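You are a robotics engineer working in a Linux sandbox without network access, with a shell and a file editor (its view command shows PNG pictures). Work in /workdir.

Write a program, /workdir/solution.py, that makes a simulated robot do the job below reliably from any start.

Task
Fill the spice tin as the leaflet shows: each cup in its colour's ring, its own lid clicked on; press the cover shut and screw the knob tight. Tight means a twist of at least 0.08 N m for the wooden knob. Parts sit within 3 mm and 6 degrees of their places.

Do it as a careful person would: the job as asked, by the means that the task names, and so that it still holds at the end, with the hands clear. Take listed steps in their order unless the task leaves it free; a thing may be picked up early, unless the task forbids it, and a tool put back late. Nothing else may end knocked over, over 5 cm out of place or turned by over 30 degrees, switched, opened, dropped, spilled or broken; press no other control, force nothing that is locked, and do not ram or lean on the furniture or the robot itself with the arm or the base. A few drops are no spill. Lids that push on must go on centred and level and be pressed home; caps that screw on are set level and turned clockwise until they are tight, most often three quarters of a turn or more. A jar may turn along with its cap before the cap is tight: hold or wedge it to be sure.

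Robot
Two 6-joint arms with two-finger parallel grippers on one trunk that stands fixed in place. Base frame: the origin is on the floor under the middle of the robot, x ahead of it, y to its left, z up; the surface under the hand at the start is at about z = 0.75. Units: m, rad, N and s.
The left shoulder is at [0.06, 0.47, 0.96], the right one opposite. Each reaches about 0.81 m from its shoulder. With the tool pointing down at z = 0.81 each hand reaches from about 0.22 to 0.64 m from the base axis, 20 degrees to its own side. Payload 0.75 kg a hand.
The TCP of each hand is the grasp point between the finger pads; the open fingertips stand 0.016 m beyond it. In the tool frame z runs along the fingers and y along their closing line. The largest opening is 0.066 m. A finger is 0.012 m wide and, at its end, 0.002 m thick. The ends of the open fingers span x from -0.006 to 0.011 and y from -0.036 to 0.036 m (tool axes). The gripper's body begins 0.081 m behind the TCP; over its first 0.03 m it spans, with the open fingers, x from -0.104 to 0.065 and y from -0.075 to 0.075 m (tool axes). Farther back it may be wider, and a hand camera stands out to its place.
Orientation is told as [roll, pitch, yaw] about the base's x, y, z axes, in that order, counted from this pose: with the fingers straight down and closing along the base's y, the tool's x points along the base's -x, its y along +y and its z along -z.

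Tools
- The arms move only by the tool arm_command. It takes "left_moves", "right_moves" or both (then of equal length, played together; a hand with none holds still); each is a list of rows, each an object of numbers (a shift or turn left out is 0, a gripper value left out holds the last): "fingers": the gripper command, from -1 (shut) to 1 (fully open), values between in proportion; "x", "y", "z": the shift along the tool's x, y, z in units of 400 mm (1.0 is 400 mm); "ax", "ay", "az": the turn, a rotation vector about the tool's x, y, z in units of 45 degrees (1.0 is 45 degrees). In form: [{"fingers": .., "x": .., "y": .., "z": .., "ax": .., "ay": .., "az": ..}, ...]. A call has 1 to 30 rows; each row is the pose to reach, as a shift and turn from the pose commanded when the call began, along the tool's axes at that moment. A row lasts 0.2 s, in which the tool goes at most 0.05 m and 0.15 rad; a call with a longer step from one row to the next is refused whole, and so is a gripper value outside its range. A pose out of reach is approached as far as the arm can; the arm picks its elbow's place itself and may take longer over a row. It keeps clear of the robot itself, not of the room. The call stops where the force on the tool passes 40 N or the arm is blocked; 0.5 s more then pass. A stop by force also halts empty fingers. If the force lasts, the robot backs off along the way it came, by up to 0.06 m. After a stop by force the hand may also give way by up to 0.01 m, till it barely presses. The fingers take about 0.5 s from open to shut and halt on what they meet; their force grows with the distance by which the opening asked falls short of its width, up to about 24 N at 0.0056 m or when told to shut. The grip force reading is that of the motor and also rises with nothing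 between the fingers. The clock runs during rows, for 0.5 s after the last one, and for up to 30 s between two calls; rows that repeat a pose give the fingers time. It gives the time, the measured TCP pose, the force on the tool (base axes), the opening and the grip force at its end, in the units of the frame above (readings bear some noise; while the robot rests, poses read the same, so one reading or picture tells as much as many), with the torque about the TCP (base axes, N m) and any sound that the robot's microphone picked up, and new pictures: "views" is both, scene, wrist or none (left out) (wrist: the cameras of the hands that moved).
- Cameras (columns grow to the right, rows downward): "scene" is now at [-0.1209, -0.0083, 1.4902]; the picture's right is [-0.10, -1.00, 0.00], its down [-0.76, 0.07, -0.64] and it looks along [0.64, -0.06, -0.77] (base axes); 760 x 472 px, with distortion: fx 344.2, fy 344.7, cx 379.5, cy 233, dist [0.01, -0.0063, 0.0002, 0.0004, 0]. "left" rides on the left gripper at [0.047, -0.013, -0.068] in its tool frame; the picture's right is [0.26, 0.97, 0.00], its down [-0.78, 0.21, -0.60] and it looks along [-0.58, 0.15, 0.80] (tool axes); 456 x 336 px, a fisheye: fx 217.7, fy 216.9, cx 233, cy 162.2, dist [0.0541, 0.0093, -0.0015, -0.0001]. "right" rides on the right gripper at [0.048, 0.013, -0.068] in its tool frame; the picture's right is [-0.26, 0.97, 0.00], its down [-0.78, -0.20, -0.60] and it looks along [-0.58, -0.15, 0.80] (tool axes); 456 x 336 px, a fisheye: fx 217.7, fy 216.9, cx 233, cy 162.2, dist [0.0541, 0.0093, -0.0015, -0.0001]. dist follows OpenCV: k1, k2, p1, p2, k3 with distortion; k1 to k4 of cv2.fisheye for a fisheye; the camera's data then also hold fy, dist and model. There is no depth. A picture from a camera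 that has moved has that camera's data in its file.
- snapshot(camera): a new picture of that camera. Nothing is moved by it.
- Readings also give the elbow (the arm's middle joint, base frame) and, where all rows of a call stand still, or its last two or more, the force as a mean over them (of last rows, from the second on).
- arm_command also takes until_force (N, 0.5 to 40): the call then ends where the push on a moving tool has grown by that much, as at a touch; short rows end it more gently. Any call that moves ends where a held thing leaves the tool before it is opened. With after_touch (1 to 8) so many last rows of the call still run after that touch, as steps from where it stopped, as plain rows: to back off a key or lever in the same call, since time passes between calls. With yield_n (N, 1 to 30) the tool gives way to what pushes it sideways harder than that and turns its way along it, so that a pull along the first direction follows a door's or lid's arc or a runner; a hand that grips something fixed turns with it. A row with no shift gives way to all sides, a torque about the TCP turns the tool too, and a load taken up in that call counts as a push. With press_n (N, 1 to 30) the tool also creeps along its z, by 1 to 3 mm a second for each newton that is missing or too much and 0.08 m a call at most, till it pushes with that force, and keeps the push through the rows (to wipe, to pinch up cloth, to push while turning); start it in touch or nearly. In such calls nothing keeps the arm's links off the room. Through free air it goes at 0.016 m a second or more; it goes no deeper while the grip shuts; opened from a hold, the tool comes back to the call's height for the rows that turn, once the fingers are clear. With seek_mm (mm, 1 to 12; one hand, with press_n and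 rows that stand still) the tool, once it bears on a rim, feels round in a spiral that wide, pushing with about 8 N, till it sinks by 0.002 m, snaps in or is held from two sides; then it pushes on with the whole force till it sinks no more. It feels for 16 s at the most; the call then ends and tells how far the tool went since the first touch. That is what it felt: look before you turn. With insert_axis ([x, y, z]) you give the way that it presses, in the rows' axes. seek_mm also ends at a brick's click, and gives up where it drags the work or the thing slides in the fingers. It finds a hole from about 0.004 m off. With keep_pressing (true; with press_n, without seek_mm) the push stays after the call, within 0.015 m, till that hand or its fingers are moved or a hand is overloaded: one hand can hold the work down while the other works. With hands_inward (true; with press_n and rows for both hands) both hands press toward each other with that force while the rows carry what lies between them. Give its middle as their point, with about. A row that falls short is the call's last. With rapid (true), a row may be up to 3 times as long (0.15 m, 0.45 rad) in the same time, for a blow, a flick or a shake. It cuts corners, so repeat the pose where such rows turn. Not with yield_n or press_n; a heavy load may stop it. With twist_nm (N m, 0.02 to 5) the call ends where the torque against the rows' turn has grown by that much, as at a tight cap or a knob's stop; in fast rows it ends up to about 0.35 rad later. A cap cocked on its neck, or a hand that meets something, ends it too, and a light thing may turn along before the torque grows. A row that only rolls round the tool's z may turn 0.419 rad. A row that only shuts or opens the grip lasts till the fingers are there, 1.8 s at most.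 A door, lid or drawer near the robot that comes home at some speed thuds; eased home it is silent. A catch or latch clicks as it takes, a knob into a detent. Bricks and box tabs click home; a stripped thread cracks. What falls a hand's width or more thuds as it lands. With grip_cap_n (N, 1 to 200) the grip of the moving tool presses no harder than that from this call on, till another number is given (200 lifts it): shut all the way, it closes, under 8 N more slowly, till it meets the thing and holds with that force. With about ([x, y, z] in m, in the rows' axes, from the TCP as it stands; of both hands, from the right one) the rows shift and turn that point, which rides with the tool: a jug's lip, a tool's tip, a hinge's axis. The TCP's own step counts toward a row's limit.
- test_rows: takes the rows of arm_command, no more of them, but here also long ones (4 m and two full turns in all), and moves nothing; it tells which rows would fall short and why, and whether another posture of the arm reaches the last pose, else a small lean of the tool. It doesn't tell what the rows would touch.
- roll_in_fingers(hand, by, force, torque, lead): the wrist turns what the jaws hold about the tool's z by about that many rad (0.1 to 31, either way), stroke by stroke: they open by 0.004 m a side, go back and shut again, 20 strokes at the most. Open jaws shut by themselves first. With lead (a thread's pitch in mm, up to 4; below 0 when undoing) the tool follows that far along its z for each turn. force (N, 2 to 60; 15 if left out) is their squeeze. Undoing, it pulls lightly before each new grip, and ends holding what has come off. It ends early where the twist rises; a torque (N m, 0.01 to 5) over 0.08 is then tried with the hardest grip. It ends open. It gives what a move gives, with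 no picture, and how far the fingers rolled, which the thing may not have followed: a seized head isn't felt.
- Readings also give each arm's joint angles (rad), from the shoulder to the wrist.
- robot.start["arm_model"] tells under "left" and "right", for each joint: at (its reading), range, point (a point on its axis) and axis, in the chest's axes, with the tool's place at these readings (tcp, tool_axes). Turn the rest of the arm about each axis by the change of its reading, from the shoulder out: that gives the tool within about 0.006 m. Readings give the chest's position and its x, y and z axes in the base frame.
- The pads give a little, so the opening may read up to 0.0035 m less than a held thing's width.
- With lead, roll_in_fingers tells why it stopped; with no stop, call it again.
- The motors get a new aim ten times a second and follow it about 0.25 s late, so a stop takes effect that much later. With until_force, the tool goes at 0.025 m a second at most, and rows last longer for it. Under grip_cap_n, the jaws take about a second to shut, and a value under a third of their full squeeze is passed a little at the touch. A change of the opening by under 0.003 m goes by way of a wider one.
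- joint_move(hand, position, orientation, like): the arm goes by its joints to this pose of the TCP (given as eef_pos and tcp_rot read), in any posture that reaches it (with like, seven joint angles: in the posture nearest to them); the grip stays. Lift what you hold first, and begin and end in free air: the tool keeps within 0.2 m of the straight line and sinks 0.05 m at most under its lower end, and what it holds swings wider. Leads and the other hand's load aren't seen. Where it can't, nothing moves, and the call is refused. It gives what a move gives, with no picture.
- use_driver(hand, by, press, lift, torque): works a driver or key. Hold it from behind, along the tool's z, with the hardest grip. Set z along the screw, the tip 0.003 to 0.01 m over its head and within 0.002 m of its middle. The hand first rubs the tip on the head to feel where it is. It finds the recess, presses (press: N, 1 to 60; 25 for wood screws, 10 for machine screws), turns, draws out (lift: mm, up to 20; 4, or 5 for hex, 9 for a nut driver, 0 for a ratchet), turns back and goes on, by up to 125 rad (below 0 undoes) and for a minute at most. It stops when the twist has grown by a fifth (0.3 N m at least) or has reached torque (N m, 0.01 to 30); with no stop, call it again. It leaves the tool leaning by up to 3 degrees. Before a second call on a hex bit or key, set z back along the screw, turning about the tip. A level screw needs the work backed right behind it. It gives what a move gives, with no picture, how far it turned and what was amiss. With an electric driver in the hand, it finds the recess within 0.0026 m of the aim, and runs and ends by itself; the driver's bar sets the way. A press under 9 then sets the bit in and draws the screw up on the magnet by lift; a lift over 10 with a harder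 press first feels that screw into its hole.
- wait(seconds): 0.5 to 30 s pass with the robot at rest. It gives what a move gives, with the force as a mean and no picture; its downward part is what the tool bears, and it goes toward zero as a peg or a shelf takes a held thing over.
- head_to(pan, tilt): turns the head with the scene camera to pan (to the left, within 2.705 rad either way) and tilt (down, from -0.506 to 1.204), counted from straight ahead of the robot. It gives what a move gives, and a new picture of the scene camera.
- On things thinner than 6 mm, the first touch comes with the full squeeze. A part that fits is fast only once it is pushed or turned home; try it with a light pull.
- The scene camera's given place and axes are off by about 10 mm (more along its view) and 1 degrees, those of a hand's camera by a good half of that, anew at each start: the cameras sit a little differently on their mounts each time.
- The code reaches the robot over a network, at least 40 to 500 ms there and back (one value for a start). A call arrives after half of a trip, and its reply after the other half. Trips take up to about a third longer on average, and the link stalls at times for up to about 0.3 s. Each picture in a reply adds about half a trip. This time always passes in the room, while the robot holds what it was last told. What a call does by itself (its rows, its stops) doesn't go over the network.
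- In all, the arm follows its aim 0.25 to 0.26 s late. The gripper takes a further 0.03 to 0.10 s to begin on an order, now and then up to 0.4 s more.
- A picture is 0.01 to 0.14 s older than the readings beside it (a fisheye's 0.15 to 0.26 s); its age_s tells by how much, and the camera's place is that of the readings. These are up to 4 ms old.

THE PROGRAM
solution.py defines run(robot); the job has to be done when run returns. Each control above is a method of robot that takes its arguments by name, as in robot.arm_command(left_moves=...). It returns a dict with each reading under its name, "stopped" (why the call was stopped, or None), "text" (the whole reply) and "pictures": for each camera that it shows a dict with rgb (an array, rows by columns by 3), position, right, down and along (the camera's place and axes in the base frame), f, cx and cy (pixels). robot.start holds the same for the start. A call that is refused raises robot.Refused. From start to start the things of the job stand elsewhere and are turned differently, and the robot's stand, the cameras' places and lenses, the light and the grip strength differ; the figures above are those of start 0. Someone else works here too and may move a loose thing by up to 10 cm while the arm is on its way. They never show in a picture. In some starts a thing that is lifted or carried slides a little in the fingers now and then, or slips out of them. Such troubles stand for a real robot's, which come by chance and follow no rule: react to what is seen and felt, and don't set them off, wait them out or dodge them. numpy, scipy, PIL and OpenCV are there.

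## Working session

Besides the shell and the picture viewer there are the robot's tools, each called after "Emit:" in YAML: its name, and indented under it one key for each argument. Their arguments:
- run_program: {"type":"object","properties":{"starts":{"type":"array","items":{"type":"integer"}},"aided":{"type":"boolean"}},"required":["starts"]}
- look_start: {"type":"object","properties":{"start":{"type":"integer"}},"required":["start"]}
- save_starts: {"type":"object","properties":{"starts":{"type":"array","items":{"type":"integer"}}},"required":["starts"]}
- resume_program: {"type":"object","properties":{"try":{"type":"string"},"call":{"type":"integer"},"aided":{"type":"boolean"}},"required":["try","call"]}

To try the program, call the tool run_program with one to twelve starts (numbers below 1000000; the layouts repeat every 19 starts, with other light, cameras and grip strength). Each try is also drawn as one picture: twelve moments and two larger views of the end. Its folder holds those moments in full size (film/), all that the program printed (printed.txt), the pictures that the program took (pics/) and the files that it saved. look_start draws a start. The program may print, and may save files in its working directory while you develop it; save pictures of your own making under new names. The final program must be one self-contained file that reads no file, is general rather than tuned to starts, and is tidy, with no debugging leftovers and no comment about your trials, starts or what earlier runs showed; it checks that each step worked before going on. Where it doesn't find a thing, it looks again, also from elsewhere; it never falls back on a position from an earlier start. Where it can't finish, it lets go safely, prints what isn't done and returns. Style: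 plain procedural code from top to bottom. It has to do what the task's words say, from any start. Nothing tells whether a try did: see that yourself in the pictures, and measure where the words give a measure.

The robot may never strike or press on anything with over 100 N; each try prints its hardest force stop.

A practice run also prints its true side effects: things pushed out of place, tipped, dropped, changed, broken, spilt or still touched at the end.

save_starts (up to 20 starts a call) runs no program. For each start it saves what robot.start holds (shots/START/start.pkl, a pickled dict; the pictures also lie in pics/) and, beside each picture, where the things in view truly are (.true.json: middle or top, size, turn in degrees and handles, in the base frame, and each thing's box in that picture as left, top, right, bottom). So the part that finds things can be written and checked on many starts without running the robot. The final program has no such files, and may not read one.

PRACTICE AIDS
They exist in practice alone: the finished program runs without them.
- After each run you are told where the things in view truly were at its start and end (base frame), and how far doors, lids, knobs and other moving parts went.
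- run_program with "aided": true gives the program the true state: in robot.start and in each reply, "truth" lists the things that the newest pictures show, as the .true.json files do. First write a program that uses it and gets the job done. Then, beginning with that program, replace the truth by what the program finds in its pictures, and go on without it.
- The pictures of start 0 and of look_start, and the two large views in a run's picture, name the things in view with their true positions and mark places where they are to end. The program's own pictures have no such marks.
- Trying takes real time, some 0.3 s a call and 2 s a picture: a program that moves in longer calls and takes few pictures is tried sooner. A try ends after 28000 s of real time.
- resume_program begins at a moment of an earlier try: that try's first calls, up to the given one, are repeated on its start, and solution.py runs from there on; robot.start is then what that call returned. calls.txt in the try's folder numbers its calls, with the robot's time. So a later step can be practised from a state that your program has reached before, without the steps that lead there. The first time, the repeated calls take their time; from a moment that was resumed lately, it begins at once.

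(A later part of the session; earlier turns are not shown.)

```bash
cd /workdir; cat src/00_head.py src/10_geom.py src/20_vision.py
```

```text
"""Fills the tea spice tin as its leaflet shows: pestle and spoon, cups, lids, cover, knob."""
import cv2
import numpy as np
from scipy.ndimage import gaussian_filter1d
from scipy.spatial.transform import Rotation

# The robot (m, rad).
HANDS = ('left', 'right')
UP = np.array([0.0, 0.0, 1.0])
FINGERS_DOWN = np.diag([-1.0, 1.0, -1.0])
SHOULDER = {'left': np.array([0.06, 0.47, 0.96]), 'right': np.array([0.06, -0.47, 0.96])}
UPPER_ARM, FOREARM, HAND_LENGTH = np.array([0.05955, 0.0, 0.3]), 0.3, 0.2
REACH = 0.6
STIFFNESS = np.array([60, 240, 230, 60, 70, 18])
PLATFORM_EDGE, PLATFORM_TOP = 0.176, 0.833
OPEN = 0.066
HOVER = 0.05
FINGERTIP, PAD = np.array([0.003, 0.0, 0.0157]), np.array([0.0025, 0.0, 0.0117])
# A finger's cross-sections: z, x of its back and front, y of its inner and outer side beyond half the opening.
FINGER = np.array([[0.0157, -0.0012, 0.0078, 0.0, 0.0025], [-0.033, -0.0185, 0.0195, 0.004, 0.0235],
                   [-0.046, -0.023, 0.0245, 0.005, 0.029], [-0.052, -0.025, 0.032, 0.006, 0.031],
                   [-0.066, -0.029, 0.035, 0.006, 0.035]])
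# The undersides of the rail, the camera and the housing opposite it: middle and half size.
HAND_BODY = (([0, 0, -0.068], (0.025, 0.075, 0)), ([0.053, 0, -0.063], (0, 0.025, 0)),
             ([0.066, 0, -0.074], (0, 0.025, 0)), ([-0.081, 0, -0.098], (0.025, 0.025, 0)))
# The straight edges by which a hand's camera sees a finger: start, end, outward direction, points.
FINGER_EDGES = (([0.0065, 0.00019, 0.01575], [-0.0008, 0.00011, 0.0154], [0, 0, 1], 10),
                ([-0.00216, 0.00052, 0.0125], [-0.02252, 0.00602, -0.045], [-1, 0, 0], 20),
                ([0.00922, 0.00403, 0.013], [0.01714, 0.01945, -0.025], [0, 1, 0.3], 20))
# How exactly an edge is seen (pixels), and the share of a part's outline that must lie on edges for it to count as seen.
EDGE_NOISE, SEEN = 0.6, 0.5

# The kit. Heights in the tin count from the top of its ring plate; a loose part's from its foot.
COLOURS = ('black', 'yellow', 'brown', 'red', 'green', 'blue', 'orange')
# How the parts look beside a mat of (200, 200, 200).
PAINT = {'red': (165, 45, 43), 'orange': (200, 119, 58), 'yellow': (198, 172, 60), 'brown': (120, 86, 65),
         'green': (73, 143, 88), 'blue': (58, 94, 163), 'black': (54, 54, 55), 'brass': (145, 110, 42),
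         'wooden': (58, 45, 40), 'steel': (130, 130, 130)}
RING_BEARING = {'red': 90, 'yellow': 30, 'brown': -30, 'green': -90, 'orange': -150, 'blue': 150}
RING_PITCH, RING_RADIUS = 0.064, 0.0309
TIN_INNER, TIN_OUTER, RIM_Z, MAT_Z = 0.0983, 0.1015, 0.0454, -0.021
PLATE_HEIGHT, TABLE_Z = 0.779, -0.029
PROFILE = {'cup': [(24, 0), (24, 41.5), (23.5, 42)], 'lid': [(27, 0), (27, 11.3), (26.3, 12)],
           'pestle': [(6.7, 0), (6.7, 21), (5.55, 43.5), (7, 55), (4, 58)], 'spoon': [(3.6, 0), (3.6, 30)],
           'cover': [(105, 0), (105, 11.7), (13, 11.7), (13, 22), (11.5, 23.5), (2.5, 23.5), (2.5, 31.5)],
           'knob': [(9.5, 0), (9.5, 12), (14.6, 15), (14.8, 24), (11, 28)]}
CREASES = {'cup': [], 'lid': [1], 'pestle': [3, 4], 'spoon': [1], 'cover': [1, 2, 3], 'knob': [3, 4]}
SIZE = {'cup': (0.024, 0.042), 'lid': (0.027, 0.012), 'pestle': (0.007, 0.058), 'spoon': (0.0095, 0.057),
        'cover': (0.105, 0.012), 'knob': (0.015, 0.028), 'sleeve': (0.012, 0.016)}
# Where a part is gripped: the height of the pads above its foot, and its width there.
GRIP = {'cup': (0.032, 0.048), 'lid': (0.007, 0.054), 'pestle': (0.051, 0.014), 'spoon': (0.049, 0.003),
        'cover': (0.018, 0.026), 'knob': (0.018, 0.0296)}
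SEAT_Z = {'cup': -0.017, 'lid': 0.019, 'pestle': -0.017, 'spoon': -0.017, 'cover': 0.0375, 'knob': 0.063}
# How far over its seat a part can first touch what it goes in or on.
ENTRY = {'cup': 0.017, 'lid': 0.006, 'pestle': 0.017, 'spoon': 0.017, 'cover': 0.0085, 'knob': 0.006}
# What a part that is dropped over the tin comes to lie on.
LANDING_Z = {'cup': 0.0, 'lid': 0.024, 'pestle': 0.0, 'spoon': 0.0, 'cover': 0.0445, 'knob': 0.0492}
# The knob's pitch, and the twist read when it is tight: the wrist's own friction and well over 0.08 N m.
THREAD_PITCH, TIGHT = 0.001, 0.27
SMALL_HOLE = {'pestle': (-0.0425, 0.0736), 'spoon': (-0.0425, -0.0736)}
CUP_INNER = 0.0221
# The sleeves in which the pestle and the spoon stand at first: inner and outer radius, and height.
SLEEVE = {'pestle': (0.0087, 0.0118, 0.0165), 'spoon': (0.0053, 0.0085, 0.013)}
# The spoon's bowl is a dish: its profile, the squeezed axes that make it oval, and the middle of its rim.
BOWL = [(15.5, 0), (13.3, 2.2), (5.4, 4)]
BOWL_AXES, BOWL_MIDDLE = np.array([[0.6, 0, 0], [0, 0, 1], [0, 1, 0]]), np.array([0, -0.002, 0.0413])
SPOON, PESTLE, COVER, KNOB = ('brass', 'spoon'), ('brass', 'pestle'), ('steel', 'cover'), ('wooden', 'knob')
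PARTS = [PESTLE, SPOON] + [(colour, kind) for kind in ('cup', 'lid') for colour in COLOURS] + [COVER, KNOB]

state = {}


class Setback(Exception):
    """A step did not work, and may be tried again."""


# ---------------------------------------------------------------- poses and the arm's kinematics

def turn(vector):
    return cv2.Rodrigues(np.asarray(vector, float))[0]


def about(axis, angle):
    c, s = np.cos(angle), np.sin(angle)
    return np.array({'y': [[c, 0, s], [0, 1, 0], [-s, 0, c]], 'z': [[c, -s, 0], [s, c, 0], [0, 0, 1]]}[axis])


def pose(place=(0, 0, 0), axes=np.eye(3)):
    result = np.eye(4)
    result[:3, :3], result[:3, 3] = axes, place
    return result


def nudge(start, change):
    """The pose shifted by change[:3] and turned about its own origin by change[3:], in base axes."""
    return pose(start[:3, 3] + change[:3], turn(change[3:]) @ start[:3, :3])


def change_between(start, end):
    return np.r_[end[:3, 3] - start[:3, 3], Rotation.from_matrix(end[:3, :3] @ start[:3, :3].T).as_rotvec()]


def raised(start, height):
    return pose(start[:3, 3] + height * UP, start[:3, :3])


def carried(frame, points):
    return points @ frame[:3, :3].T + frame[:3, 3]


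def unit(vectors):
    return vectors / (np.linalg.norm(vectors, axis=-1, keepdims=True) + 1e-15)


def tilt_of(frame):
    return np.arccos(np.clip(frame[2, 2], -1, 1))


def swing(start, end):
    """The least turn from one direction to another."""
    axis = np.cross(start, end) + [1e-9, 0, 0]
    return turn(unit(axis) * np.arctan2(np.linalg.norm(axis), start @ end))


def aligned(frame, goal):
    """The pose at the goal's place and along its axis that is turned least from this frame."""
    return pose(goal[:3, 3], swing(frame[:3, 2], goal[:3, 2]) @ frame[:3, :3])


def levelled(frame):
    return aligned(frame, pose(frame[:3, 3]))


def tool_axes(yaw, lean=0.0):
    """Fingers down, the camera looking toward yaw, the fingertips swung that way by lean."""
    return about('z', yaw) @ about('y', -lean) @ FINGERS_DOWN


def forward(hand, q):
    upper = about('z', q[0]) @ about('y', q[1])
    lower = upper @ about('y', q[2])
    axes = lower @ about('z', q[3]) @ about('y', q[4]) @ about('z', q[5])
    return pose(SHOULDER[hand] + upper @ UPPER_ARM + FOREARM * lower[:, 2] + HAND_LENGTH * axes[:, 2], axes)


def inverse(hand, tool):
    wrist = tool[:3, 3] - HAND_LENGTH * tool[:3, 2] - SHOULDER[hand]
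    upper, kink = np.linalg.norm(UPPER_ARM), np.arctan2(UPPER_ARM[0], UPPER_ARM[2])
    bend = np.arccos(np.clip((wrist @ wrist - upper ** 2 - FOREARM ** 2) / (2 * upper * FOREARM), -1, 1))
    waist = np.arctan2(wrist[1], wrist[0])
    shoulder = (np.arctan2(np.hypot(*wrist[:2]), wrist[2]) - kink
                - np.arctan2(FOREARM * np.sin(bend), upper + FOREARM * np.cos(bend)))
    rest = (about('z', waist) @ about('y', shoulder + bend + kink)).T @ tool[:3, :3]
    return np.array([waist, shoulder, bend + kink, np.arctan2(rest[1, 2], rest[0, 2]),
                     np.arccos(np.clip(rest[2, 2], -1, 1)), np.arctan2(rest[2, 1], -rest[2, 0])])


def slopes(function, at, step=1e-5):
    """How the pose function(at) changes with each of its numbers."""
    start = function(at)
    return np.column_stack([change_between(start, function(at + step * e)) / step for e in np.eye(len(at))])


# ---------------------------------------------------------------- calibration
# state['calib'] holds, for each arm, six joint offsets and six errors of the camera's mount, then the tin's x, y, z, yaw.

def offsets(hand, calib=None):
    first = 12 * HANDS.index(hand)
    return (state['calib'] if calib is None else calib)[first:first + 12]


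def read_joints(hand):
    reading = state['reading']
    axes = Rotation.from_euler('xyz', reading[hand + '_tcp_rot']).as_matrix() @ FINGERS_DOWN
    return inverse(hand, pose(reading[hand + '_eef_pos'], axes))


def tool_pose(hand):
    return forward(hand, read_joints(hand) + offsets(hand)[:6])


def mount_pose(hand, calib=None):
    return nudge(state['mount'][hand], offsets(hand, calib)[6:])


def camera_pose(hand, q, calib=None):
    return forward(hand, q + offsets(hand, calib)[:6]) @ mount_pose(hand, calib)


def tin_pose(calib=None):
    x, y, z, yaw = (state['calib'] if calib is None else calib)[24:]
    return pose([x, y, z], about('z', yaw))


def mat_pose():
    """The frame of the mat and the leaflet: where the tin stood at first."""
    return tin_pose() @ state['mat']


def move_tin(new):
    """Take note that the tin now stands here, on a mat that has stayed."""
    mat = mat_pose()
    state['calib'] = np.r_[state['calib'][:24], new[:3, 3], np.arctan2(new[1, 0], new[0, 0])]
    state['mat'] = np.linalg.inv(tin_pose()) @ mat


def learn(slope, prior, change, posterior):
    """Kalman step: a fit with this prior spread has moved a pose that depends on the calibration by slope."""
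    gain = state['spread'] @ slope.T @ np.linalg.inv(prior)
    state['calib'] = state['calib'] + gain @ change
    spread = state['spread'] + gain @ (posterior - prior) @ gain.T
    state['spread'] = (spread + spread.T) / 2


# ---------------------------------------------------------------- cameras

def make_view(picture, frame, hand=None, q=None, gap=None):
    return dict(image=picture['rgb'].astype(np.float32), frame=frame, hand=hand, q=q, gap=gap, dist=picture['dist'],
                focal=np.array([picture['f'], picture['fy']]), middle=np.array([picture['cx'], picture['cy']]),
                fisheye=picture['model'] == 'fisheye')


def given_frame(picture):
    axes = np.column_stack([picture['right'], picture['down'], picture['along']])
    return pose(picture['position'], Rotation.from_matrix(axes).as_matrix())


def project(view, points):
    local, k = (points - view['frame'][:3, 3]) @ view['frame'][:3, :3], view['dist']
    if view['fisheye']:
        across = np.hypot(local[..., 0], local[..., 1]) + 1e-12
        angle = np.minimum(np.arctan2(across, local[..., 2]), 1.5)
        a2 = angle ** 2
        flat = local[..., :2] * (angle * (1 + a2 * (k[0] + a2 * (k[1] + a2 * (k[2] + a2 * k[3])))) / across)[..., None]
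    else:
        x, y = np.moveaxis(local[..., :2] / np.maximum(local[..., 2:], 1e-3), -1, 0)
        r2 = np.minimum(x * x + y * y, 3)
        grow = 1 + r2 * (k[0] + r2 * (k[1] + r2 * k[4]))
        flat = np.stack([x * grow + 2 * k[2] * x * y + k[3] * (r2 + 2 * x * x),
                         y * grow + 2 * k[3] * x * y + k[2] * (r2 + 2 * y * y)], -1)
    return flat * view['focal'] + view['middle']


def sample(image, pixels):
    flat = pixels.reshape(-1, 2).astype(np.float32)
    padded = np.concatenate([flat, np.zeros((2000 - len(flat) % 2000, 2), np.float32)]).reshape(-1, 2000, 2)
    values = cv2.remap(image, padded, None, cv2.INTER_LINEAR).reshape((-1,) + image.shape[2:])
    return values[:len(flat)].reshape(pixels.shape[:-1] + image.shape[2:])


def finger_slices(gap, count):
    """The corners of each finger's cross-sections, in the tool frame: finger, slice, corner, xyz."""
    z = np.linspace(FINGER[0, 0], FINGER[-1, 0], count)
    back, front, inner, outer = (np.interp(-z, -FINGER[:, 0], FINGER[:, i]) for i in range(1, 5))
    one = np.stack([np.stack([x, gap / 2 + y, z], -1)
                    for x, y in ((back, inner), (front, inner), (front, outer), (back, outer))], 1)
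    return np.stack([one, one * [1, -1, 1]])


def clear_pixels(view):
    """1 where the picture shows the room, 0 at its border and behind the hand's own fingers."""
    if 'clear' not in view:
        height, width = view['image'].shape[:2]
        clear = np.zeros((height, width), np.uint8)
        if view['fisheye']:
            cv2.circle(clear, (width // 2, height // 2), width // 2 + 8, 1, -1)
            own = dict(view, frame=mount_pose(view['hand']))
            for finger in project(own, finger_slices(view['gap'], 24)).round().astype(np.int32):
                for near, far in zip(finger, finger[1:]):
                    cv2.fillConvexPoly(clear, cv2.convexHull(np.vstack([near, far])), 0)
        else:
            clear[:] = 1
        view['clear'] = cv2.erode(clear, np.ones((7, 7)), borderValue=0).astype(np.float32)
    return view['clear']


# ---------------------------------------------------------------- outlines of things
# An outline has a row for each point: place, direction of the edge, direction away from the thing, the thing's tint.

def tint_of(colour):
    """The way in RGB in which a thing of this colour differs from its surroundings."""
    if colour == 'black':
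        return -unit(np.ones(3))
    return unit(PAINT[colour] - np.mean(PAINT[colour])) if colour else np.zeros(3)


def spokes(count):
    angles = (np.arange(count) + 0.5) * 2 * np.pi / count
    return np.stack([np.cos(angles), np.sin(angles), 0 * angles], -1)


def outline_rows(points, along, outward, colour=None):
    return np.hstack(np.broadcast_arrays(points, along, outward, tint_of(colour)))


def circle(radius, z, colour=None, centre=(0, 0, 0), count=None):
    out = spokes(count or int(np.clip(radius * 2400, 20, 150)))
    return outline_rows(centre + radius * out + z * UP, np.cross(UP, out), out, colour)


def flanks(bottom, top, eye, colour=None, count=8):
    """The two lines that bound a cone between the circles bottom and top, each given as (radius, z)."""
    (r0, z0), (r1, z1) = bottom, top
    cosine = (r0 + (r1 - r0) * (eye[2] - z0) / (z1 - z0)) / (np.hypot(*eye[:2]) + 1e-9)
    rows = [np.zeros((0, 12))]
    for side in (-1, 1) if abs(cosine) < 0.95 else ():
        out = about('z', np.arctan2(eye[1], eye[0]) + side * np.arccos(cosine))[:, 0]
        start, along = r0 * out + z0 * UP, (r1 - r0) * out + (z1 - z0) * UP
        rows.append(outline_rows(start + (np.arange(count)[:, None] + 0.5) / count * along, unit(along), out, colour))
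    return np.vstack(rows)


def lathe(profile, eye, colour=None, creases=()):
    """The outline of a turned body with this profile of (radius, z) from its foot up, and the creases named."""
    profile = np.array(profile)
    faces = unit(np.diff(np.vstack([profile[:1] * [0, 1], profile, profile[-1:] * [0, 1]]), axis=0)[:, ::-1] * [1, -1])
    parts = [flanks(a, b, eye, colour, int(np.clip(600 * (b[1] - a[1]), 2, 10)))
             for a, b in zip(profile, profile[1:]) if b[1] > a[1]]
    for i, (radius, z) in enumerate(profile):
        rows = circle(radius, z, colour)
        normals = [rows[:, 6:9] * face[0] + UP * face[1] for face in faces[i:i + 2]]
        lower, upper = (((eye - rows[:, :3]) * normal).sum(1) > 0 for normal in normals)
        rows[:, 6:9] = sum(normals)
        rows[lower & upper, 9:] = 0
        parts.append(rows[(lower != upper) | lower & (i in creases)])
    rows = np.vstack(parts)
    rays = rows[:, None, :3] + np.geomspace(0.0005, 0.04, 20)[:, None] * unit(eye - rows[:, :3])[:, None]
    body = np.interp(rays[..., 2], profile[:, 1], profile[:, 0], 0, 0)
    return rows[(np.hypot(rays[..., 0], rays[..., 1]) > body - 0.0002).all(1)]


def blocked(points, eye, frame, radius, z0, z1):
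    """Which points does a cylinder hide from the eye?"""
    back = np.linalg.inv(frame)
    points, eye = carried(back, points), carried(back, eye)
    ray = eye - points
    ends = (np.array([[z0], [z1]]) - points[:, 2]) / (ray[:, 2] + 1e-12)
    first, last = np.maximum(ends.min(0), 0), np.minimum(ends.max(0), 1)
    nearest = np.clip(-(points * ray)[:, :2].sum(1) / ((ray[:, :2] ** 2).sum(1) + 1e-12), first, last)
    return (first < last) & (np.linalg.norm(points[:, :2] + nearest[:, None] * ray[:, :2], axis=1) < radius)


def behind_tin_wall(points, eye, tin):
    back = np.linalg.inv(tin)
    points, eye = carried(back, points), carried(back, eye)
    at_rim = points + (eye - points) * ((RIM_Z - points[:, 2]) / (eye[2] - points[:, 2]))[:, None]
    inside = np.hypot(*points[:, :2].T) < TIN_INNER + 0.001
    covered = np.hypot(*at_rim[:, :2].T) > TIN_INNER - 0.001
    return (points[:, 2] < RIM_Z - 0.002) & np.where(inside, covered, blocked(points, eye, np.eye(4), TIN_OUTER, -1, RIM_Z))


def visible_outline(view, shape, frame, hidden):
    eye = view['frame'][:3, 3]
    rows = shape(carried(np.linalg.inv(frame), eye))
    points = carried(frame, rows[:, :3])
    return rows[(sample(clear_pixels(view), project(view, points)) > 0.99) & ~hidden(points, eye)]


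def moved_outline(shape, frame, eye):
    """The outline of a thing that has this pose."""
    rows = shape(carried(np.linalg.inv(frame), eye))
    return np.hstack([carried(frame, rows[:, :3]), rows[:, 3:6] @ frame[:3, :3].T, rows[:, 6:9] @ frame[:3, :3].T, rows[:, 9:]])


def drawn(view, rows, frame):
    """The outline's pixels, and there its outward normals in the picture."""
    points = carried(frame, rows[:, :3])
    pixels = project(view, points)
    along, outward = (project(view, points + 1e-4 * rows[:, i:i + 3] @ frame[:3, :3].T) - pixels for i in (3, 6))
    normals = unit(along[:, ::-1] * [1, -1])
    return pixels, normals * np.where((normals * outward).sum(1) < 0, -1, 1)[:, None]


# ---------------------------------------------------------------- fitting outlines to a picture

def edge_worth(gradient, tints):
    """From 0 to 1: how much a colour gradient across the outline looks like the thing's edge."""
    size = np.linalg.norm(gradient, axis=-1)
    agreement = -(gradient * tints).sum(-1) / (size + 1)
    return size / (size + 10) * np.where(tints.any(-1), np.clip(0.6 + 2 * agreement, 0.15, 1), 0.8)


def find_edges(view, pixels, normals, tints, reach):
    """For each outline point, how far along its normal the likeliest edge lies, and that edge's worth."""
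    steps = np.arange(-reach - 2.5, reach + 2.6, 0.5)
    line = pixels[:, None] + steps[None, :, None] * normals[:, None]
    sideways = (normals[:, ::-1] * [1, -1])[:, None]
    profile = sum(sample(view['image'], line + k * sideways) for k in (-1, 0, 1)) / 3
    gradient = 2 * gaussian_filter1d(profile, 1.2, axis=1, order=1)
    size = np.linalg.norm(gradient, axis=-1)
    before, after = np.roll(size, 1, 1), np.roll(size, -1, 1)
    worth = edge_worth(gradient, tints[:, None]) * (size >= before) * (size > after) * (np.abs(steps) <= reach)
    best = np.arange(len(pixels)), (worth ** 2 * np.exp(-(steps / reach) ** 2)).argmax(1)
    fraction = 0.5 * (before[best] - after[best]) / np.minimum(before[best] - 2 * size[best] + after[best], -1e-6)
    return steps[best[1]] + 0.5 * np.clip(fraction, -1, 1), worth[best]


def fit_outline(view, shape, expected, prior, hidden, start=None, reaches=(4, 3, 2, 1.5)):
    """The pose near the expected one in which the outline lies on the picture's edges.

    Returns it with its covariance, the share of the outline that lies on an edge, and the number of such points."""
    weight = np.linalg.inv(prior)
    change = np.zeros(6) if start is None else change_between(expected, start)
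    for reach in reaches:
        frame = nudge(expected, change)
        rows = visible_outline(view, shape, frame, hidden)
        if len(rows) < 6:
            return expected, prior, 0.0, 0
        pixels, normals = drawn(view, rows, frame)
        distance, worth = find_edges(view, pixels, normals, rows[:, 9:], reach)
        slope = np.column_stack([((project(view, carried(nudge(frame, 1e-5 * e), rows[:, :3])) - pixels)
                                  * normals).sum(1) / 1e-5 for e in np.eye(6)])
        step = np.zeros(6)
        for softness in np.linspace(0.6, 0.25, 6) * reach:
            trust = worth ** 2 / (1 + ((distance - slope @ step) / softness) ** 2) ** 2 / EDGE_NOISE ** 2
            information = slope.T @ (slope * trust[:, None]) + weight
            step = np.linalg.solve(information, slope.T @ (trust * distance) - weight @ change)
        change = change + step
    on_edge = (np.abs(distance - slope @ step) < 0.8) & (worth > 0.2)
    return nudge(expected, change), np.linalg.inv(information), on_edge.mean(), int(on_edge.sum())


def outline_scores(view, rows, frame, shifts, blur, like=None):
    """For each shift, how well the outline runs along edges and, given a likeness picture, round its own colour."""
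    if blur not in view:
        smooth = 150 * np.log(cv2.GaussianBlur(view['image'], (0, 0), blur) + 20) * (0.5 + blur) / 8
        view[blur] = cv2.Sobel(smooth, -1, 1, 0), cv2.Sobel(smooth, -1, 0, 1)
    rows = rows[::1 + len(rows) // 90]
    normals = drawn(view, rows, frame)[1]
    pixels = project(view, carried(frame, rows[:, :3]) + shifts[:, None])
    rightward, downward = (sample(slope, pixels) for slope in view[blur])
    gradient = rightward * normals[:, :1] + downward * normals[:, 1:]
    clear = sample(clear_pixels(view), pixels)
    worth = edge_worth(gradient, rows[:, 9:]) * ((gradient ** 2).sum(-1) / ((rightward ** 2 + downward ** 2).sum(-1) + 1)) ** 2
    if like is not None:
        inside, outside = (sample(like, pixels + side * (1 + blur) * normals) for side in (-1, 1))
        worth *= np.where(rows[:, 9:].any(1), np.sqrt(inside) * (1 - 0.6 * outside), np.sqrt(inside.mean(1))[:, None])
    return (worth * clear).sum(1) / (0.8 * clear.sum(1) + 0.2 * len(rows))


def search_outline(view, shape, frames, shifts, hidden, blur, like=None):
    """Of these poses, each tried with all these shifts, the one whose outline fits best."""
    best = (-np.inf, frames[0])
    for frame in frames:
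        rows = visible_outline(view, shape, frame, hidden)
        if len(rows) >= 6:
            score = outline_scores(view, rows, frame, shifts, blur, like)
            if score.max() > best[0]:
                best = (score.max(), pose(frame[:3, 3] + shifts[score.argmax()], frame[:3, :3]))
    return best[1]


def grid(*reaches, step):
    """Shifts along x, y and z, each out to its reach either way."""
    ticks = [np.arange(-round(reach / step), round(reach / step) + 1) * step for reach in reaches]
    return np.stack(np.meshgrid(*ticks, indexing='ij'), -1).reshape(-1, 3)


def nothing_hidden(points, eye):
    return np.zeros(len(points), bool)


def finger_outline(gap):
    rows = []
    for side in (np.array([1, 1, 1]), np.array([1, -1, 1])):
        for start, end, outward, count in FINGER_EDGES:
            points = np.linspace(start, end, count) + [0, gap / 2, 0]
            rows.append(outline_rows(points * side, unit(np.subtract(end, start) * side), outward * side, 'black'))
    return np.vstack(rows)


def calibrate_on_fingers(views):
    """Learn where the camera sits on its hand from the open fingers, which alone stay sharp in the mean of its pictures."""
    hand, rows = views[0]['hand'], finger_outline(views[0]['gap'])
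    image = np.mean([view['image'] for view in views], axis=0)
    own = dict(views[0], image=image, frame=mount_pose(hand), clear=np.ones(image.shape[:2], np.float32))
    slope = slopes(lambda calib: own['frame'] @ np.linalg.inv(mount_pose(hand, calib)), state['calib'])
    prior = slope @ state['spread'] @ slope.T + np.diag([0.0001] * 3 + [0.002] * 3) ** 2
    shifts, fits = grid(0.024, 0.018, 0.032, step=0.002), []
    scores = outline_scores(own, rows, np.eye(4), shifts, 1.5)
    for _ in range(12):
        shift = shifts[scores.argmax()]
        scores[np.linalg.norm(shifts - shift, axis=1) < 0.004] = 0
        fits.append(fit_outline(own, lambda eye: rows, np.eye(4), prior, nothing_hidden, pose(shift), (4, 3, 3, 2, 1.5)))
    seen, posterior, share, _ = max(fits, key=lambda fit: fit[3])
    if share < 0.7:
        raise Setback(f'the {hand} camera does not make out its own fingers')
    learn(slope, prior, change_between(np.eye(4), seen), posterior)


def ring_centre(colour):
    return np.zeros(3) if colour == 'black' else RING_PITCH * about('z', np.radians(RING_BEARING[colour]))[:, 0]


def rings_outline(eye):
    return np.vstack([circle(RING_RADIUS, 0, colour, ring_centre(colour), 60) for colour in COLOURS])


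def search_rings(view, tin, reach, yaws):
    """The tin's pose within reach of this one in which its rings lie best on bands of their colours."""
    step, margin = 0.002, 0.1
    ticks = np.arange(-round((reach + margin) / step), round((reach + margin) / step) + 1) * step
    plane = np.stack(np.meshgrid(ticks, ticks, [0], indexing='ij'), -1)[:, :, 0]
    top = sample(view['image'], project(view, plane + tin[:3, 3]))
    chroma = top - top.mean(-1, keepdims=True)
    strength = np.linalg.norm(chroma, axis=-1)
    likeness = {colour: (np.clip(chroma @ tint_of(colour) / (strength + 1), 0, 1) ** 12
                         * np.minimum(strength / 45, 1)).astype(np.float32) for colour in RING_BEARING}
    border, best = round(reach / step), (-np.inf, tin)
    patch = plane[border:len(plane) - border, border:len(plane) - border]
    for yaw in yaws:
        score = 0
        for colour, like in likeness.items():
            radius = np.linalg.norm(patch - about('z', yaw) @ ring_centre(colour), axis=-1)
            band, hole = np.exp(-((radius - 0.0285) / 0.003) ** 2), radius < 0.022
            kernel = (band / band.sum() - hole / hole.sum()).astype(np.float32)
            score = score + np.sqrt(np.maximum(cv2.matchTemplate(like, kernel, cv2.TM_CCORR), 0))
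        if score.max() > best[0]:
            shift = (np.array(np.unravel_index(score.argmax(), score.shape)) - border) * step
            best = (score.max(), pose(tin[:3, 3] + [*shift, 0], about('z', yaw)))
    return best[1]
```

```bash
cd /workdir; cat src/25_things.py src/28_tin.py
```

```text
# ---------------------------------------------------------------- finding things

def bowl_outline(eye):
    rows = lathe(np.array(BOWL) / 1000, np.linalg.solve(BOWL_AXES, eye - BOWL_MIDDLE), 'brass')
    rows = np.hstack([rows[:, :3] @ BOWL_AXES.T + BOWL_MIDDLE, rows[:, 3:6] @ BOWL_AXES.T,
                      rows[:, 6:9] @ np.linalg.inv(BOWL_AXES), rows[:, 9:]])
    return rows[rows[:, 2] > 0.032]


def sleeve_outline(kind, eye):
    inner, outer, height = SLEEVE[kind]
    rows = np.vstack([lathe([(outer, 0), (outer, height)], eye, creases=[1]), circle(inner, height)])
    return rows[~blocked(rows[:, :3], eye, np.eye(4), PROFILE[kind][0][0] / 1000, 0, SIZE[kind][1])]


def shape_of(part, in_hand=False, in_sleeve=False):
    """The part's outline as a function of the eye's place in its frame."""
    colour, kind = part
    tint = None if part == KNOB or in_hand and colour != 'brass' else colour

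    def outline(eye):
        rows = lathe(np.array(PROFILE[kind]) / 1000, eye, tint, CREASES[kind])
        if kind == 'cup':
            mouth = circle(CUP_INNER, SIZE[kind][1])
            rows = np.vstack([rows, mouth[mouth[:, 6:9] @ unit(eye - SIZE[kind][1] * UP) > -0.15]])
        if kind == 'spoon':
            rows = np.vstack([rows, bowl_outline(eye)])
        return np.vstack([rows[rows[:, 2] > SLEEVE[kind][2]], sleeve_outline(kind, eye)]) if in_sleeve else rows
    return outline


def body_points(kind, frame):
    if kind == 'cover':
        return corners_of(frame, SIZE[kind][0], 0, SIZE[kind][1])
    profile = np.array(PROFILE[kind] + [(3.5, 57)] * (kind == 'spoon')) / 1000
    return carried(frame, np.vstack([radius * spokes(24) + z * UP for radius, z in profile]))


def middle_of(kind, frame):
    return carried(frame, SIZE[kind][1] / 2 * UP)


def resting(kind, place, axes):
    """The part turned like this, with its middle over this place and its lowest point on it."""
    frame = pose(place - axes @ (SIZE[kind][1] / 2 * UP), axes)
    return raised(frame, place[2] - body_points(kind, frame)[:, 2].min())


def likeness(view, part):
    """From 0 to 1, how much each pixel has the part's colour."""
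    colour, kind = part
    if colour == 'steel':
        return np.ones(view['image'].shape[:2], np.float32)
    seen, paint = np.log((view['image'] + 8) / view['white']), np.log(np.add(PAINT[colour], 8) / 200)
    chroma, wanted = seen[..., ::2] - seen[..., 1:2], paint[::2] - paint[1]
    strength = np.linalg.norm(wanted)
    along, across = chroma @ unit(wanted) - 0.9 * strength, chroma @ (unit(wanted)[::-1] * [1, -1])
    shade = seen.max(-1) - paint.max() + (0.45 if kind == 'cup' else 0)
    unlike = (along / (0.08 + 0.3 * strength)) ** 2 + (across / (0.08 + 0.07 * strength)) ** 2 + (shade / 0.4) ** 2
    return np.exp(-unlike * (0.15 if part == KNOB else 0.5)).astype(np.float32)


def paint_out(view, points):
    hull = cv2.convexHull(project(view, points).round().astype(np.int32))
    cv2.fillConvexPoly(clear_pixels(view), hull, 0)


def corners_of(frame, radius, z0, z1):
    return carried(frame, np.vstack([radius * spokes(24) + z * UP for z in (z0, z1)]))


def upright(kind):
    """The axes of a part that stands as the kit is laid out: the spoon's bowl broad across the mat's y."""
    return mat_pose()[:3, :3] @ about('z', -np.pi / 2 if kind == 'spoon' else 0)


def attitudes(kind):
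    """The ways in which a part may have come to rest."""
    if kind in ('lid', 'cover'):
        return [upright(kind)]
    turns = [about('z', yaw) for yaw in np.radians(np.arange(0, 360, 20))]
    lying = [axes @ about('y', 1.4 if kind == 'knob' else np.pi / 2) @ about('z', np.pi / 2) for axes in turns]
    standing = [axes @ upright(kind) for axes in (turns[::2] if kind == 'spoon' else turns[:1])]
    return standing + lying + [about('y', np.pi)] * (kind == 'knob')


def beyond_mat(local):
    """How far these points of the mat's frame lie outside the mat."""
    return np.maximum(np.abs(local[..., 0] + 0.0075) - 0.1675, np.abs(local[..., 1]) - 0.42)


def ground(local):
    """The height of what a thing stands on at these points of the mat's frame: the mat, or the table round it."""
    return np.interp(beyond_mat(local), [-0.005, 0.02], [MAT_Z, TABLE_Z])


def table_places():
    """A grid of places on the table, and which of them neither the leaflet nor the platform takes."""
    local = np.stack(np.meshgrid(np.arange(-0.3, 0.34, 0.004), np.arange(-0.66, 0.62, 0.004), [0], indexing='ij'), -1)[:, :, 0]
    local[..., 2] = ground(local)
    places = carried(mat_pose(), local)
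    return places, (leaflet_distance(local) > -0.005) & (places[..., 0] > PLATFORM_EDGE - 0.02)


def leaflet_distance(local):
    """From points in the mat's frame to the leaflet that leans back behind the mat."""
    x, y, z = np.moveaxis(local, -1, 0)
    return np.max([0.94 * (0.165 - x) + 0.34 * (z - TABLE_Z), np.abs(y - 0.15) - 0.22, z - 0.26], axis=0)


def off_centre(places):
    """How far these places lie from the tin's axis."""
    return np.linalg.norm((places - tin_pose()[:3, 3])[..., :2], axis=-1)


def apart_from(places, part, others):
    """Which places leave this part clear of the others, given as {part: pose}."""
    free = np.ones(places.shape[:-1], bool)
    for other, frame in others.items():
        if other[1] != 'sleeve' and other != part:
            free &= (np.linalg.norm((places - middle_of(other[1], frame))[..., :2], axis=-1)
                     > SIZE[part[1]][0] + SIZE[other[1]][0] - 0.012)
    return free


def beside_tin(places, kind):
    return off_centre(places) > TIN_OUTER + SIZE[kind][0] - 0.008


def place_scores(view, part, axes, places):
    """How well the picture shows the part resting at each of these places, turned like this."""
    like, scores, (radius, height) = likeness(view, part), np.zeros(len(places)), SIZE[part[1]]
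    stance, eye = resting(part[1], np.zeros(3), axes), view['frame'][:3, 3]
    lowest = 0.02 if part[0] == 'brass' and tilt_of(stance) < 0.6 else -1
    body = carried(stance, np.vstack([0.6 * radius * spokes(5) + z * height * UP for z in (0.5, 0.8)]))
    pixels = project(view, places[:, None] + body)
    likely = np.flatnonzero((sample(like, pixels) * sample(clear_pixels(view), pixels)).mean(1) > 0.12)
    cells = np.unique((places[likely] / (0.2 * (eye[2] - tin_pose()[2, 3]) + 0.015)).round(), axis=0, return_inverse=True)[1].ravel()
    for cell in np.unique(cells):
        chosen = likely[cells == cell]
        middle = places[chosen].mean(0)
        frame = pose(middle) @ stance
        blur = 0.6 if not view['fisheye'] else 1.0 if np.linalg.norm(middle - eye) > 0.21 else 1.5
        rows = shape_of(part)(carried(np.linalg.inv(frame), eye))
        scores[chosen] = outline_scores(view, rows[rows[:, 2] > lowest], frame, places[chosen] - middle, blur, like)
    return scores


def without(view, things, tin=True):
    """The picture with the robot's platform, these things and the tin left out."""
    view = dict(view, clear=clear_pixels(view).copy())
    if tin:
        paint_out(view, corners_of(tin_pose(), TIN_OUTER + 0.002, MAT_Z, RIM_Z))
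    for y in np.arange(-0.8, 0.8, 0.05):
        paint_out(view, grid(0.03, 0.03, 0, step=0.03) + [PLATFORM_EDGE - 0.025, y, PLATFORM_TOP])
    for (_, kind), frame in things.items():
        paint_out(view, corners_of(frame, SIZE[kind][0], 0, SIZE[kind][1]))
    return view


def joint_scores(views, part, axes, places, wanted):
    """How well the pictures together show the part resting at each wanted place of the grid."""
    total, weights = np.zeros(wanted.shape), np.full(wanted.shape, 1.0)
    body = carried(resting(part[1], np.zeros(3), axes), 0.7 * SIZE[part[1]][0] * spokes(4) + 0.8 * SIZE[part[1]][1] * UP)
    for view in views:
        distance = np.linalg.norm(places - view['frame'][:3, 3], axis=-1)
        chosen = wanted & (distance < (0.45 if view['fisheye'] else 2))
        if chosen.any():
            weight, scores = np.zeros(wanted.shape), np.zeros(wanted.shape)
            weight[chosen] = sample(clear_pixels(view), project(view, places[chosen][:, None] + body)).mean(1) ** 3
            scores[weight > 0.1] = place_scores(view, part, axes, places[weight > 0.1])
            weight *= (0.25 / np.maximum(distance, 0.15)) ** 2 if view['fisheye'] else 0.7
            total += weight * cv2.GaussianBlur(cv2.dilate(scores, np.ones((3, 3))), (0, 0), 0.6)
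            weights += weight
    return total / (weights - 0.7)


def best_place(scores, places):
    return places[np.unravel_index(scores.argmax(), scores.shape)]


def spot_things(views):
    """Where the pictures show the parts standing on the table; the plainest is taken first."""
    places, free = table_places()
    masked, found = [without(view, {}) for view in views], {}
    first = {part: joint_scores(masked, part, upright(part[1]), places, free & beside_tin(places, part[1])) for part in PARTS}
    while first:
        part = max(first, key=lambda part: (first[part] * apart_from(places, part, found)).max())
        rough = first.pop(part) * apart_from(places, part, found)
        scores = joint_scores(masked, part, upright(part[1]), places, rough > max(0.05, 0.4 * rough.max()))
        if scores.max() > 0.13:
            found[part] = pose(best_place(scores, places), upright(part[1]))
            for view in masked:
                paint_out(view, corners_of(found[part], SIZE[part[1]][0], 0, SIZE[part[1]][1]))
    return found


def where(part):
    return tin_pose() @ state['placed'][part] if part in state['placed'] else state['loose'].get(part)


def known_things(but=None):
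    return {thing: where(thing) for thing in (*state['loose'], *state['placed']) if thing != but}


def doubt(part, frame):
    """Take note that the part is somewhere about this pose, and has to be looked for."""
    if part not in state['placed']:
        state['loose'][part] = pose([*middle_of(part[1], frame)[:2], mat_pose()[2, 3] + MAT_Z], upright(part[1]))
        state['unsure'].add(part)


def hidden_behind(things, points, eye):
    result = np.zeros(len(points), bool)
    for (_, kind), frame in things.items():
        result |= blocked(points, eye, frame, SIZE[kind][0] + 0.001, 0, SIZE[kind][1] + 0.001)
    return result


def hidden_by(things):
    """The test for points that the tin's wall, the robot's platform or one of these things hides."""
    def hidden(points, eye):
        at_platform = points + (eye - points) * ((PLATFORM_TOP - points[:, 2]) / (eye[2] - points[:, 2]))[:, None]
        return (behind_tin_wall(points, eye, tin_pose()) | (at_platform[:, 0] < PLATFORM_EDGE + 0.003)
                | hidden_behind(things, points, eye))
    return hidden


def mat_colour(view):
    points = carried(tin_pose(), np.vstack([radius * spokes(60) + MAT_Z * UP for radius in (0.13, 0.15)]))
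    pixels = project(view, points[~behind_tin_wall(points, view['frame'][:3, 3], tin_pose())])
    return np.percentile(sample(view['image'], pixels)[sample(clear_pixels(view), pixels) > 0.99], 70, axis=0)


def tin_outline(eye):
    """The outline of the tin with what has been put in or on it."""
    placed = state['placed']
    if COVER in placed:
        return moved_outline(shape_of(COVER), placed[COVER], eye)
    outlines = {part: moved_outline(shape_of(part), frame, eye)[::2] for part, frame in placed.items() if part[0] in COLOURS}
    outlines['rings'] = rings_outline(eye)
    outlines['rim'] = np.vstack([circle(radius, RIM_Z, count=70) for radius in (TIN_INNER, TIN_OUTER)])
    return np.vstack([rows[~hidden_behind({part: at for part, at in placed.items() if part != own}, rows[:, :3], eye)]
                      for own, rows in outlines.items()])


def tin_may_have_slid(distance):
    state['spread'][24:, 24:] += np.diag([distance, distance, 0, 5 * distance]) ** 2


def calibrate_on_tin(view, in_front=None, start=None):
    """Learn from the tin in a hand's picture, and set the picture's camera as that tells."""
    hand, tin, hidden = view['hand'], tin_pose(), hidden_by({**state['loose'], **(in_front or {})})
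    slope = slopes(lambda calib: view['frame'] @ np.linalg.inv(camera_pose(hand, view['q'], calib)) @ tin_pose(calib),
                   state['calib'])
    prior = slope @ state['spread'] @ slope.T + np.diag([0.0006] * 3 + [0.002] * 3) ** 2
    seen, posterior, share, count = fit_outline(view, tin_outline, tin, prior, hidden, start)
    if share < 0.5 or count < 25:
        return False
    learn(slope, prior, change_between(tin, seen), posterior)
    view['frame'] = tin_pose() @ np.linalg.inv(seen) @ view['frame']
    return True


def tie_view(view, in_front=None):
    """Calibrate on the tin; if it does not fit where it was, search for it round there."""
    if calibrate_on_tin(view, in_front):
        return True
    hidden = hidden_by({**state['loose'], **(in_front or {})})
    if len(visible_outline(view, tin_outline, tin_pose(), hidden)) < 70:
        return False
    for reach, step, blur in ((0.02, 0.001, 1.2), (0.12, 0.003, 2.0)):
        start = search_outline(view, tin_outline, [tin_pose()], grid(reach, reach, 0, step=step), nothing_hidden, blur)
        before = dict(state)
        move_tin(start)
        seen, _, share, count = fit_outline(view, tin_outline, start, np.diag([0.003, 0.003, 0.001, 0.005, 0.005, 0.05]) ** 2, hidden)
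        if share > 0.62 and count > 45:
            move_tin(pose([*seen[:2, 3], start[2, 3]], seen[:3, :3]))
            tin_may_have_slid(0.003)
            return calibrate_on_tin(view, in_front)
        state.update(before)
    return False
```

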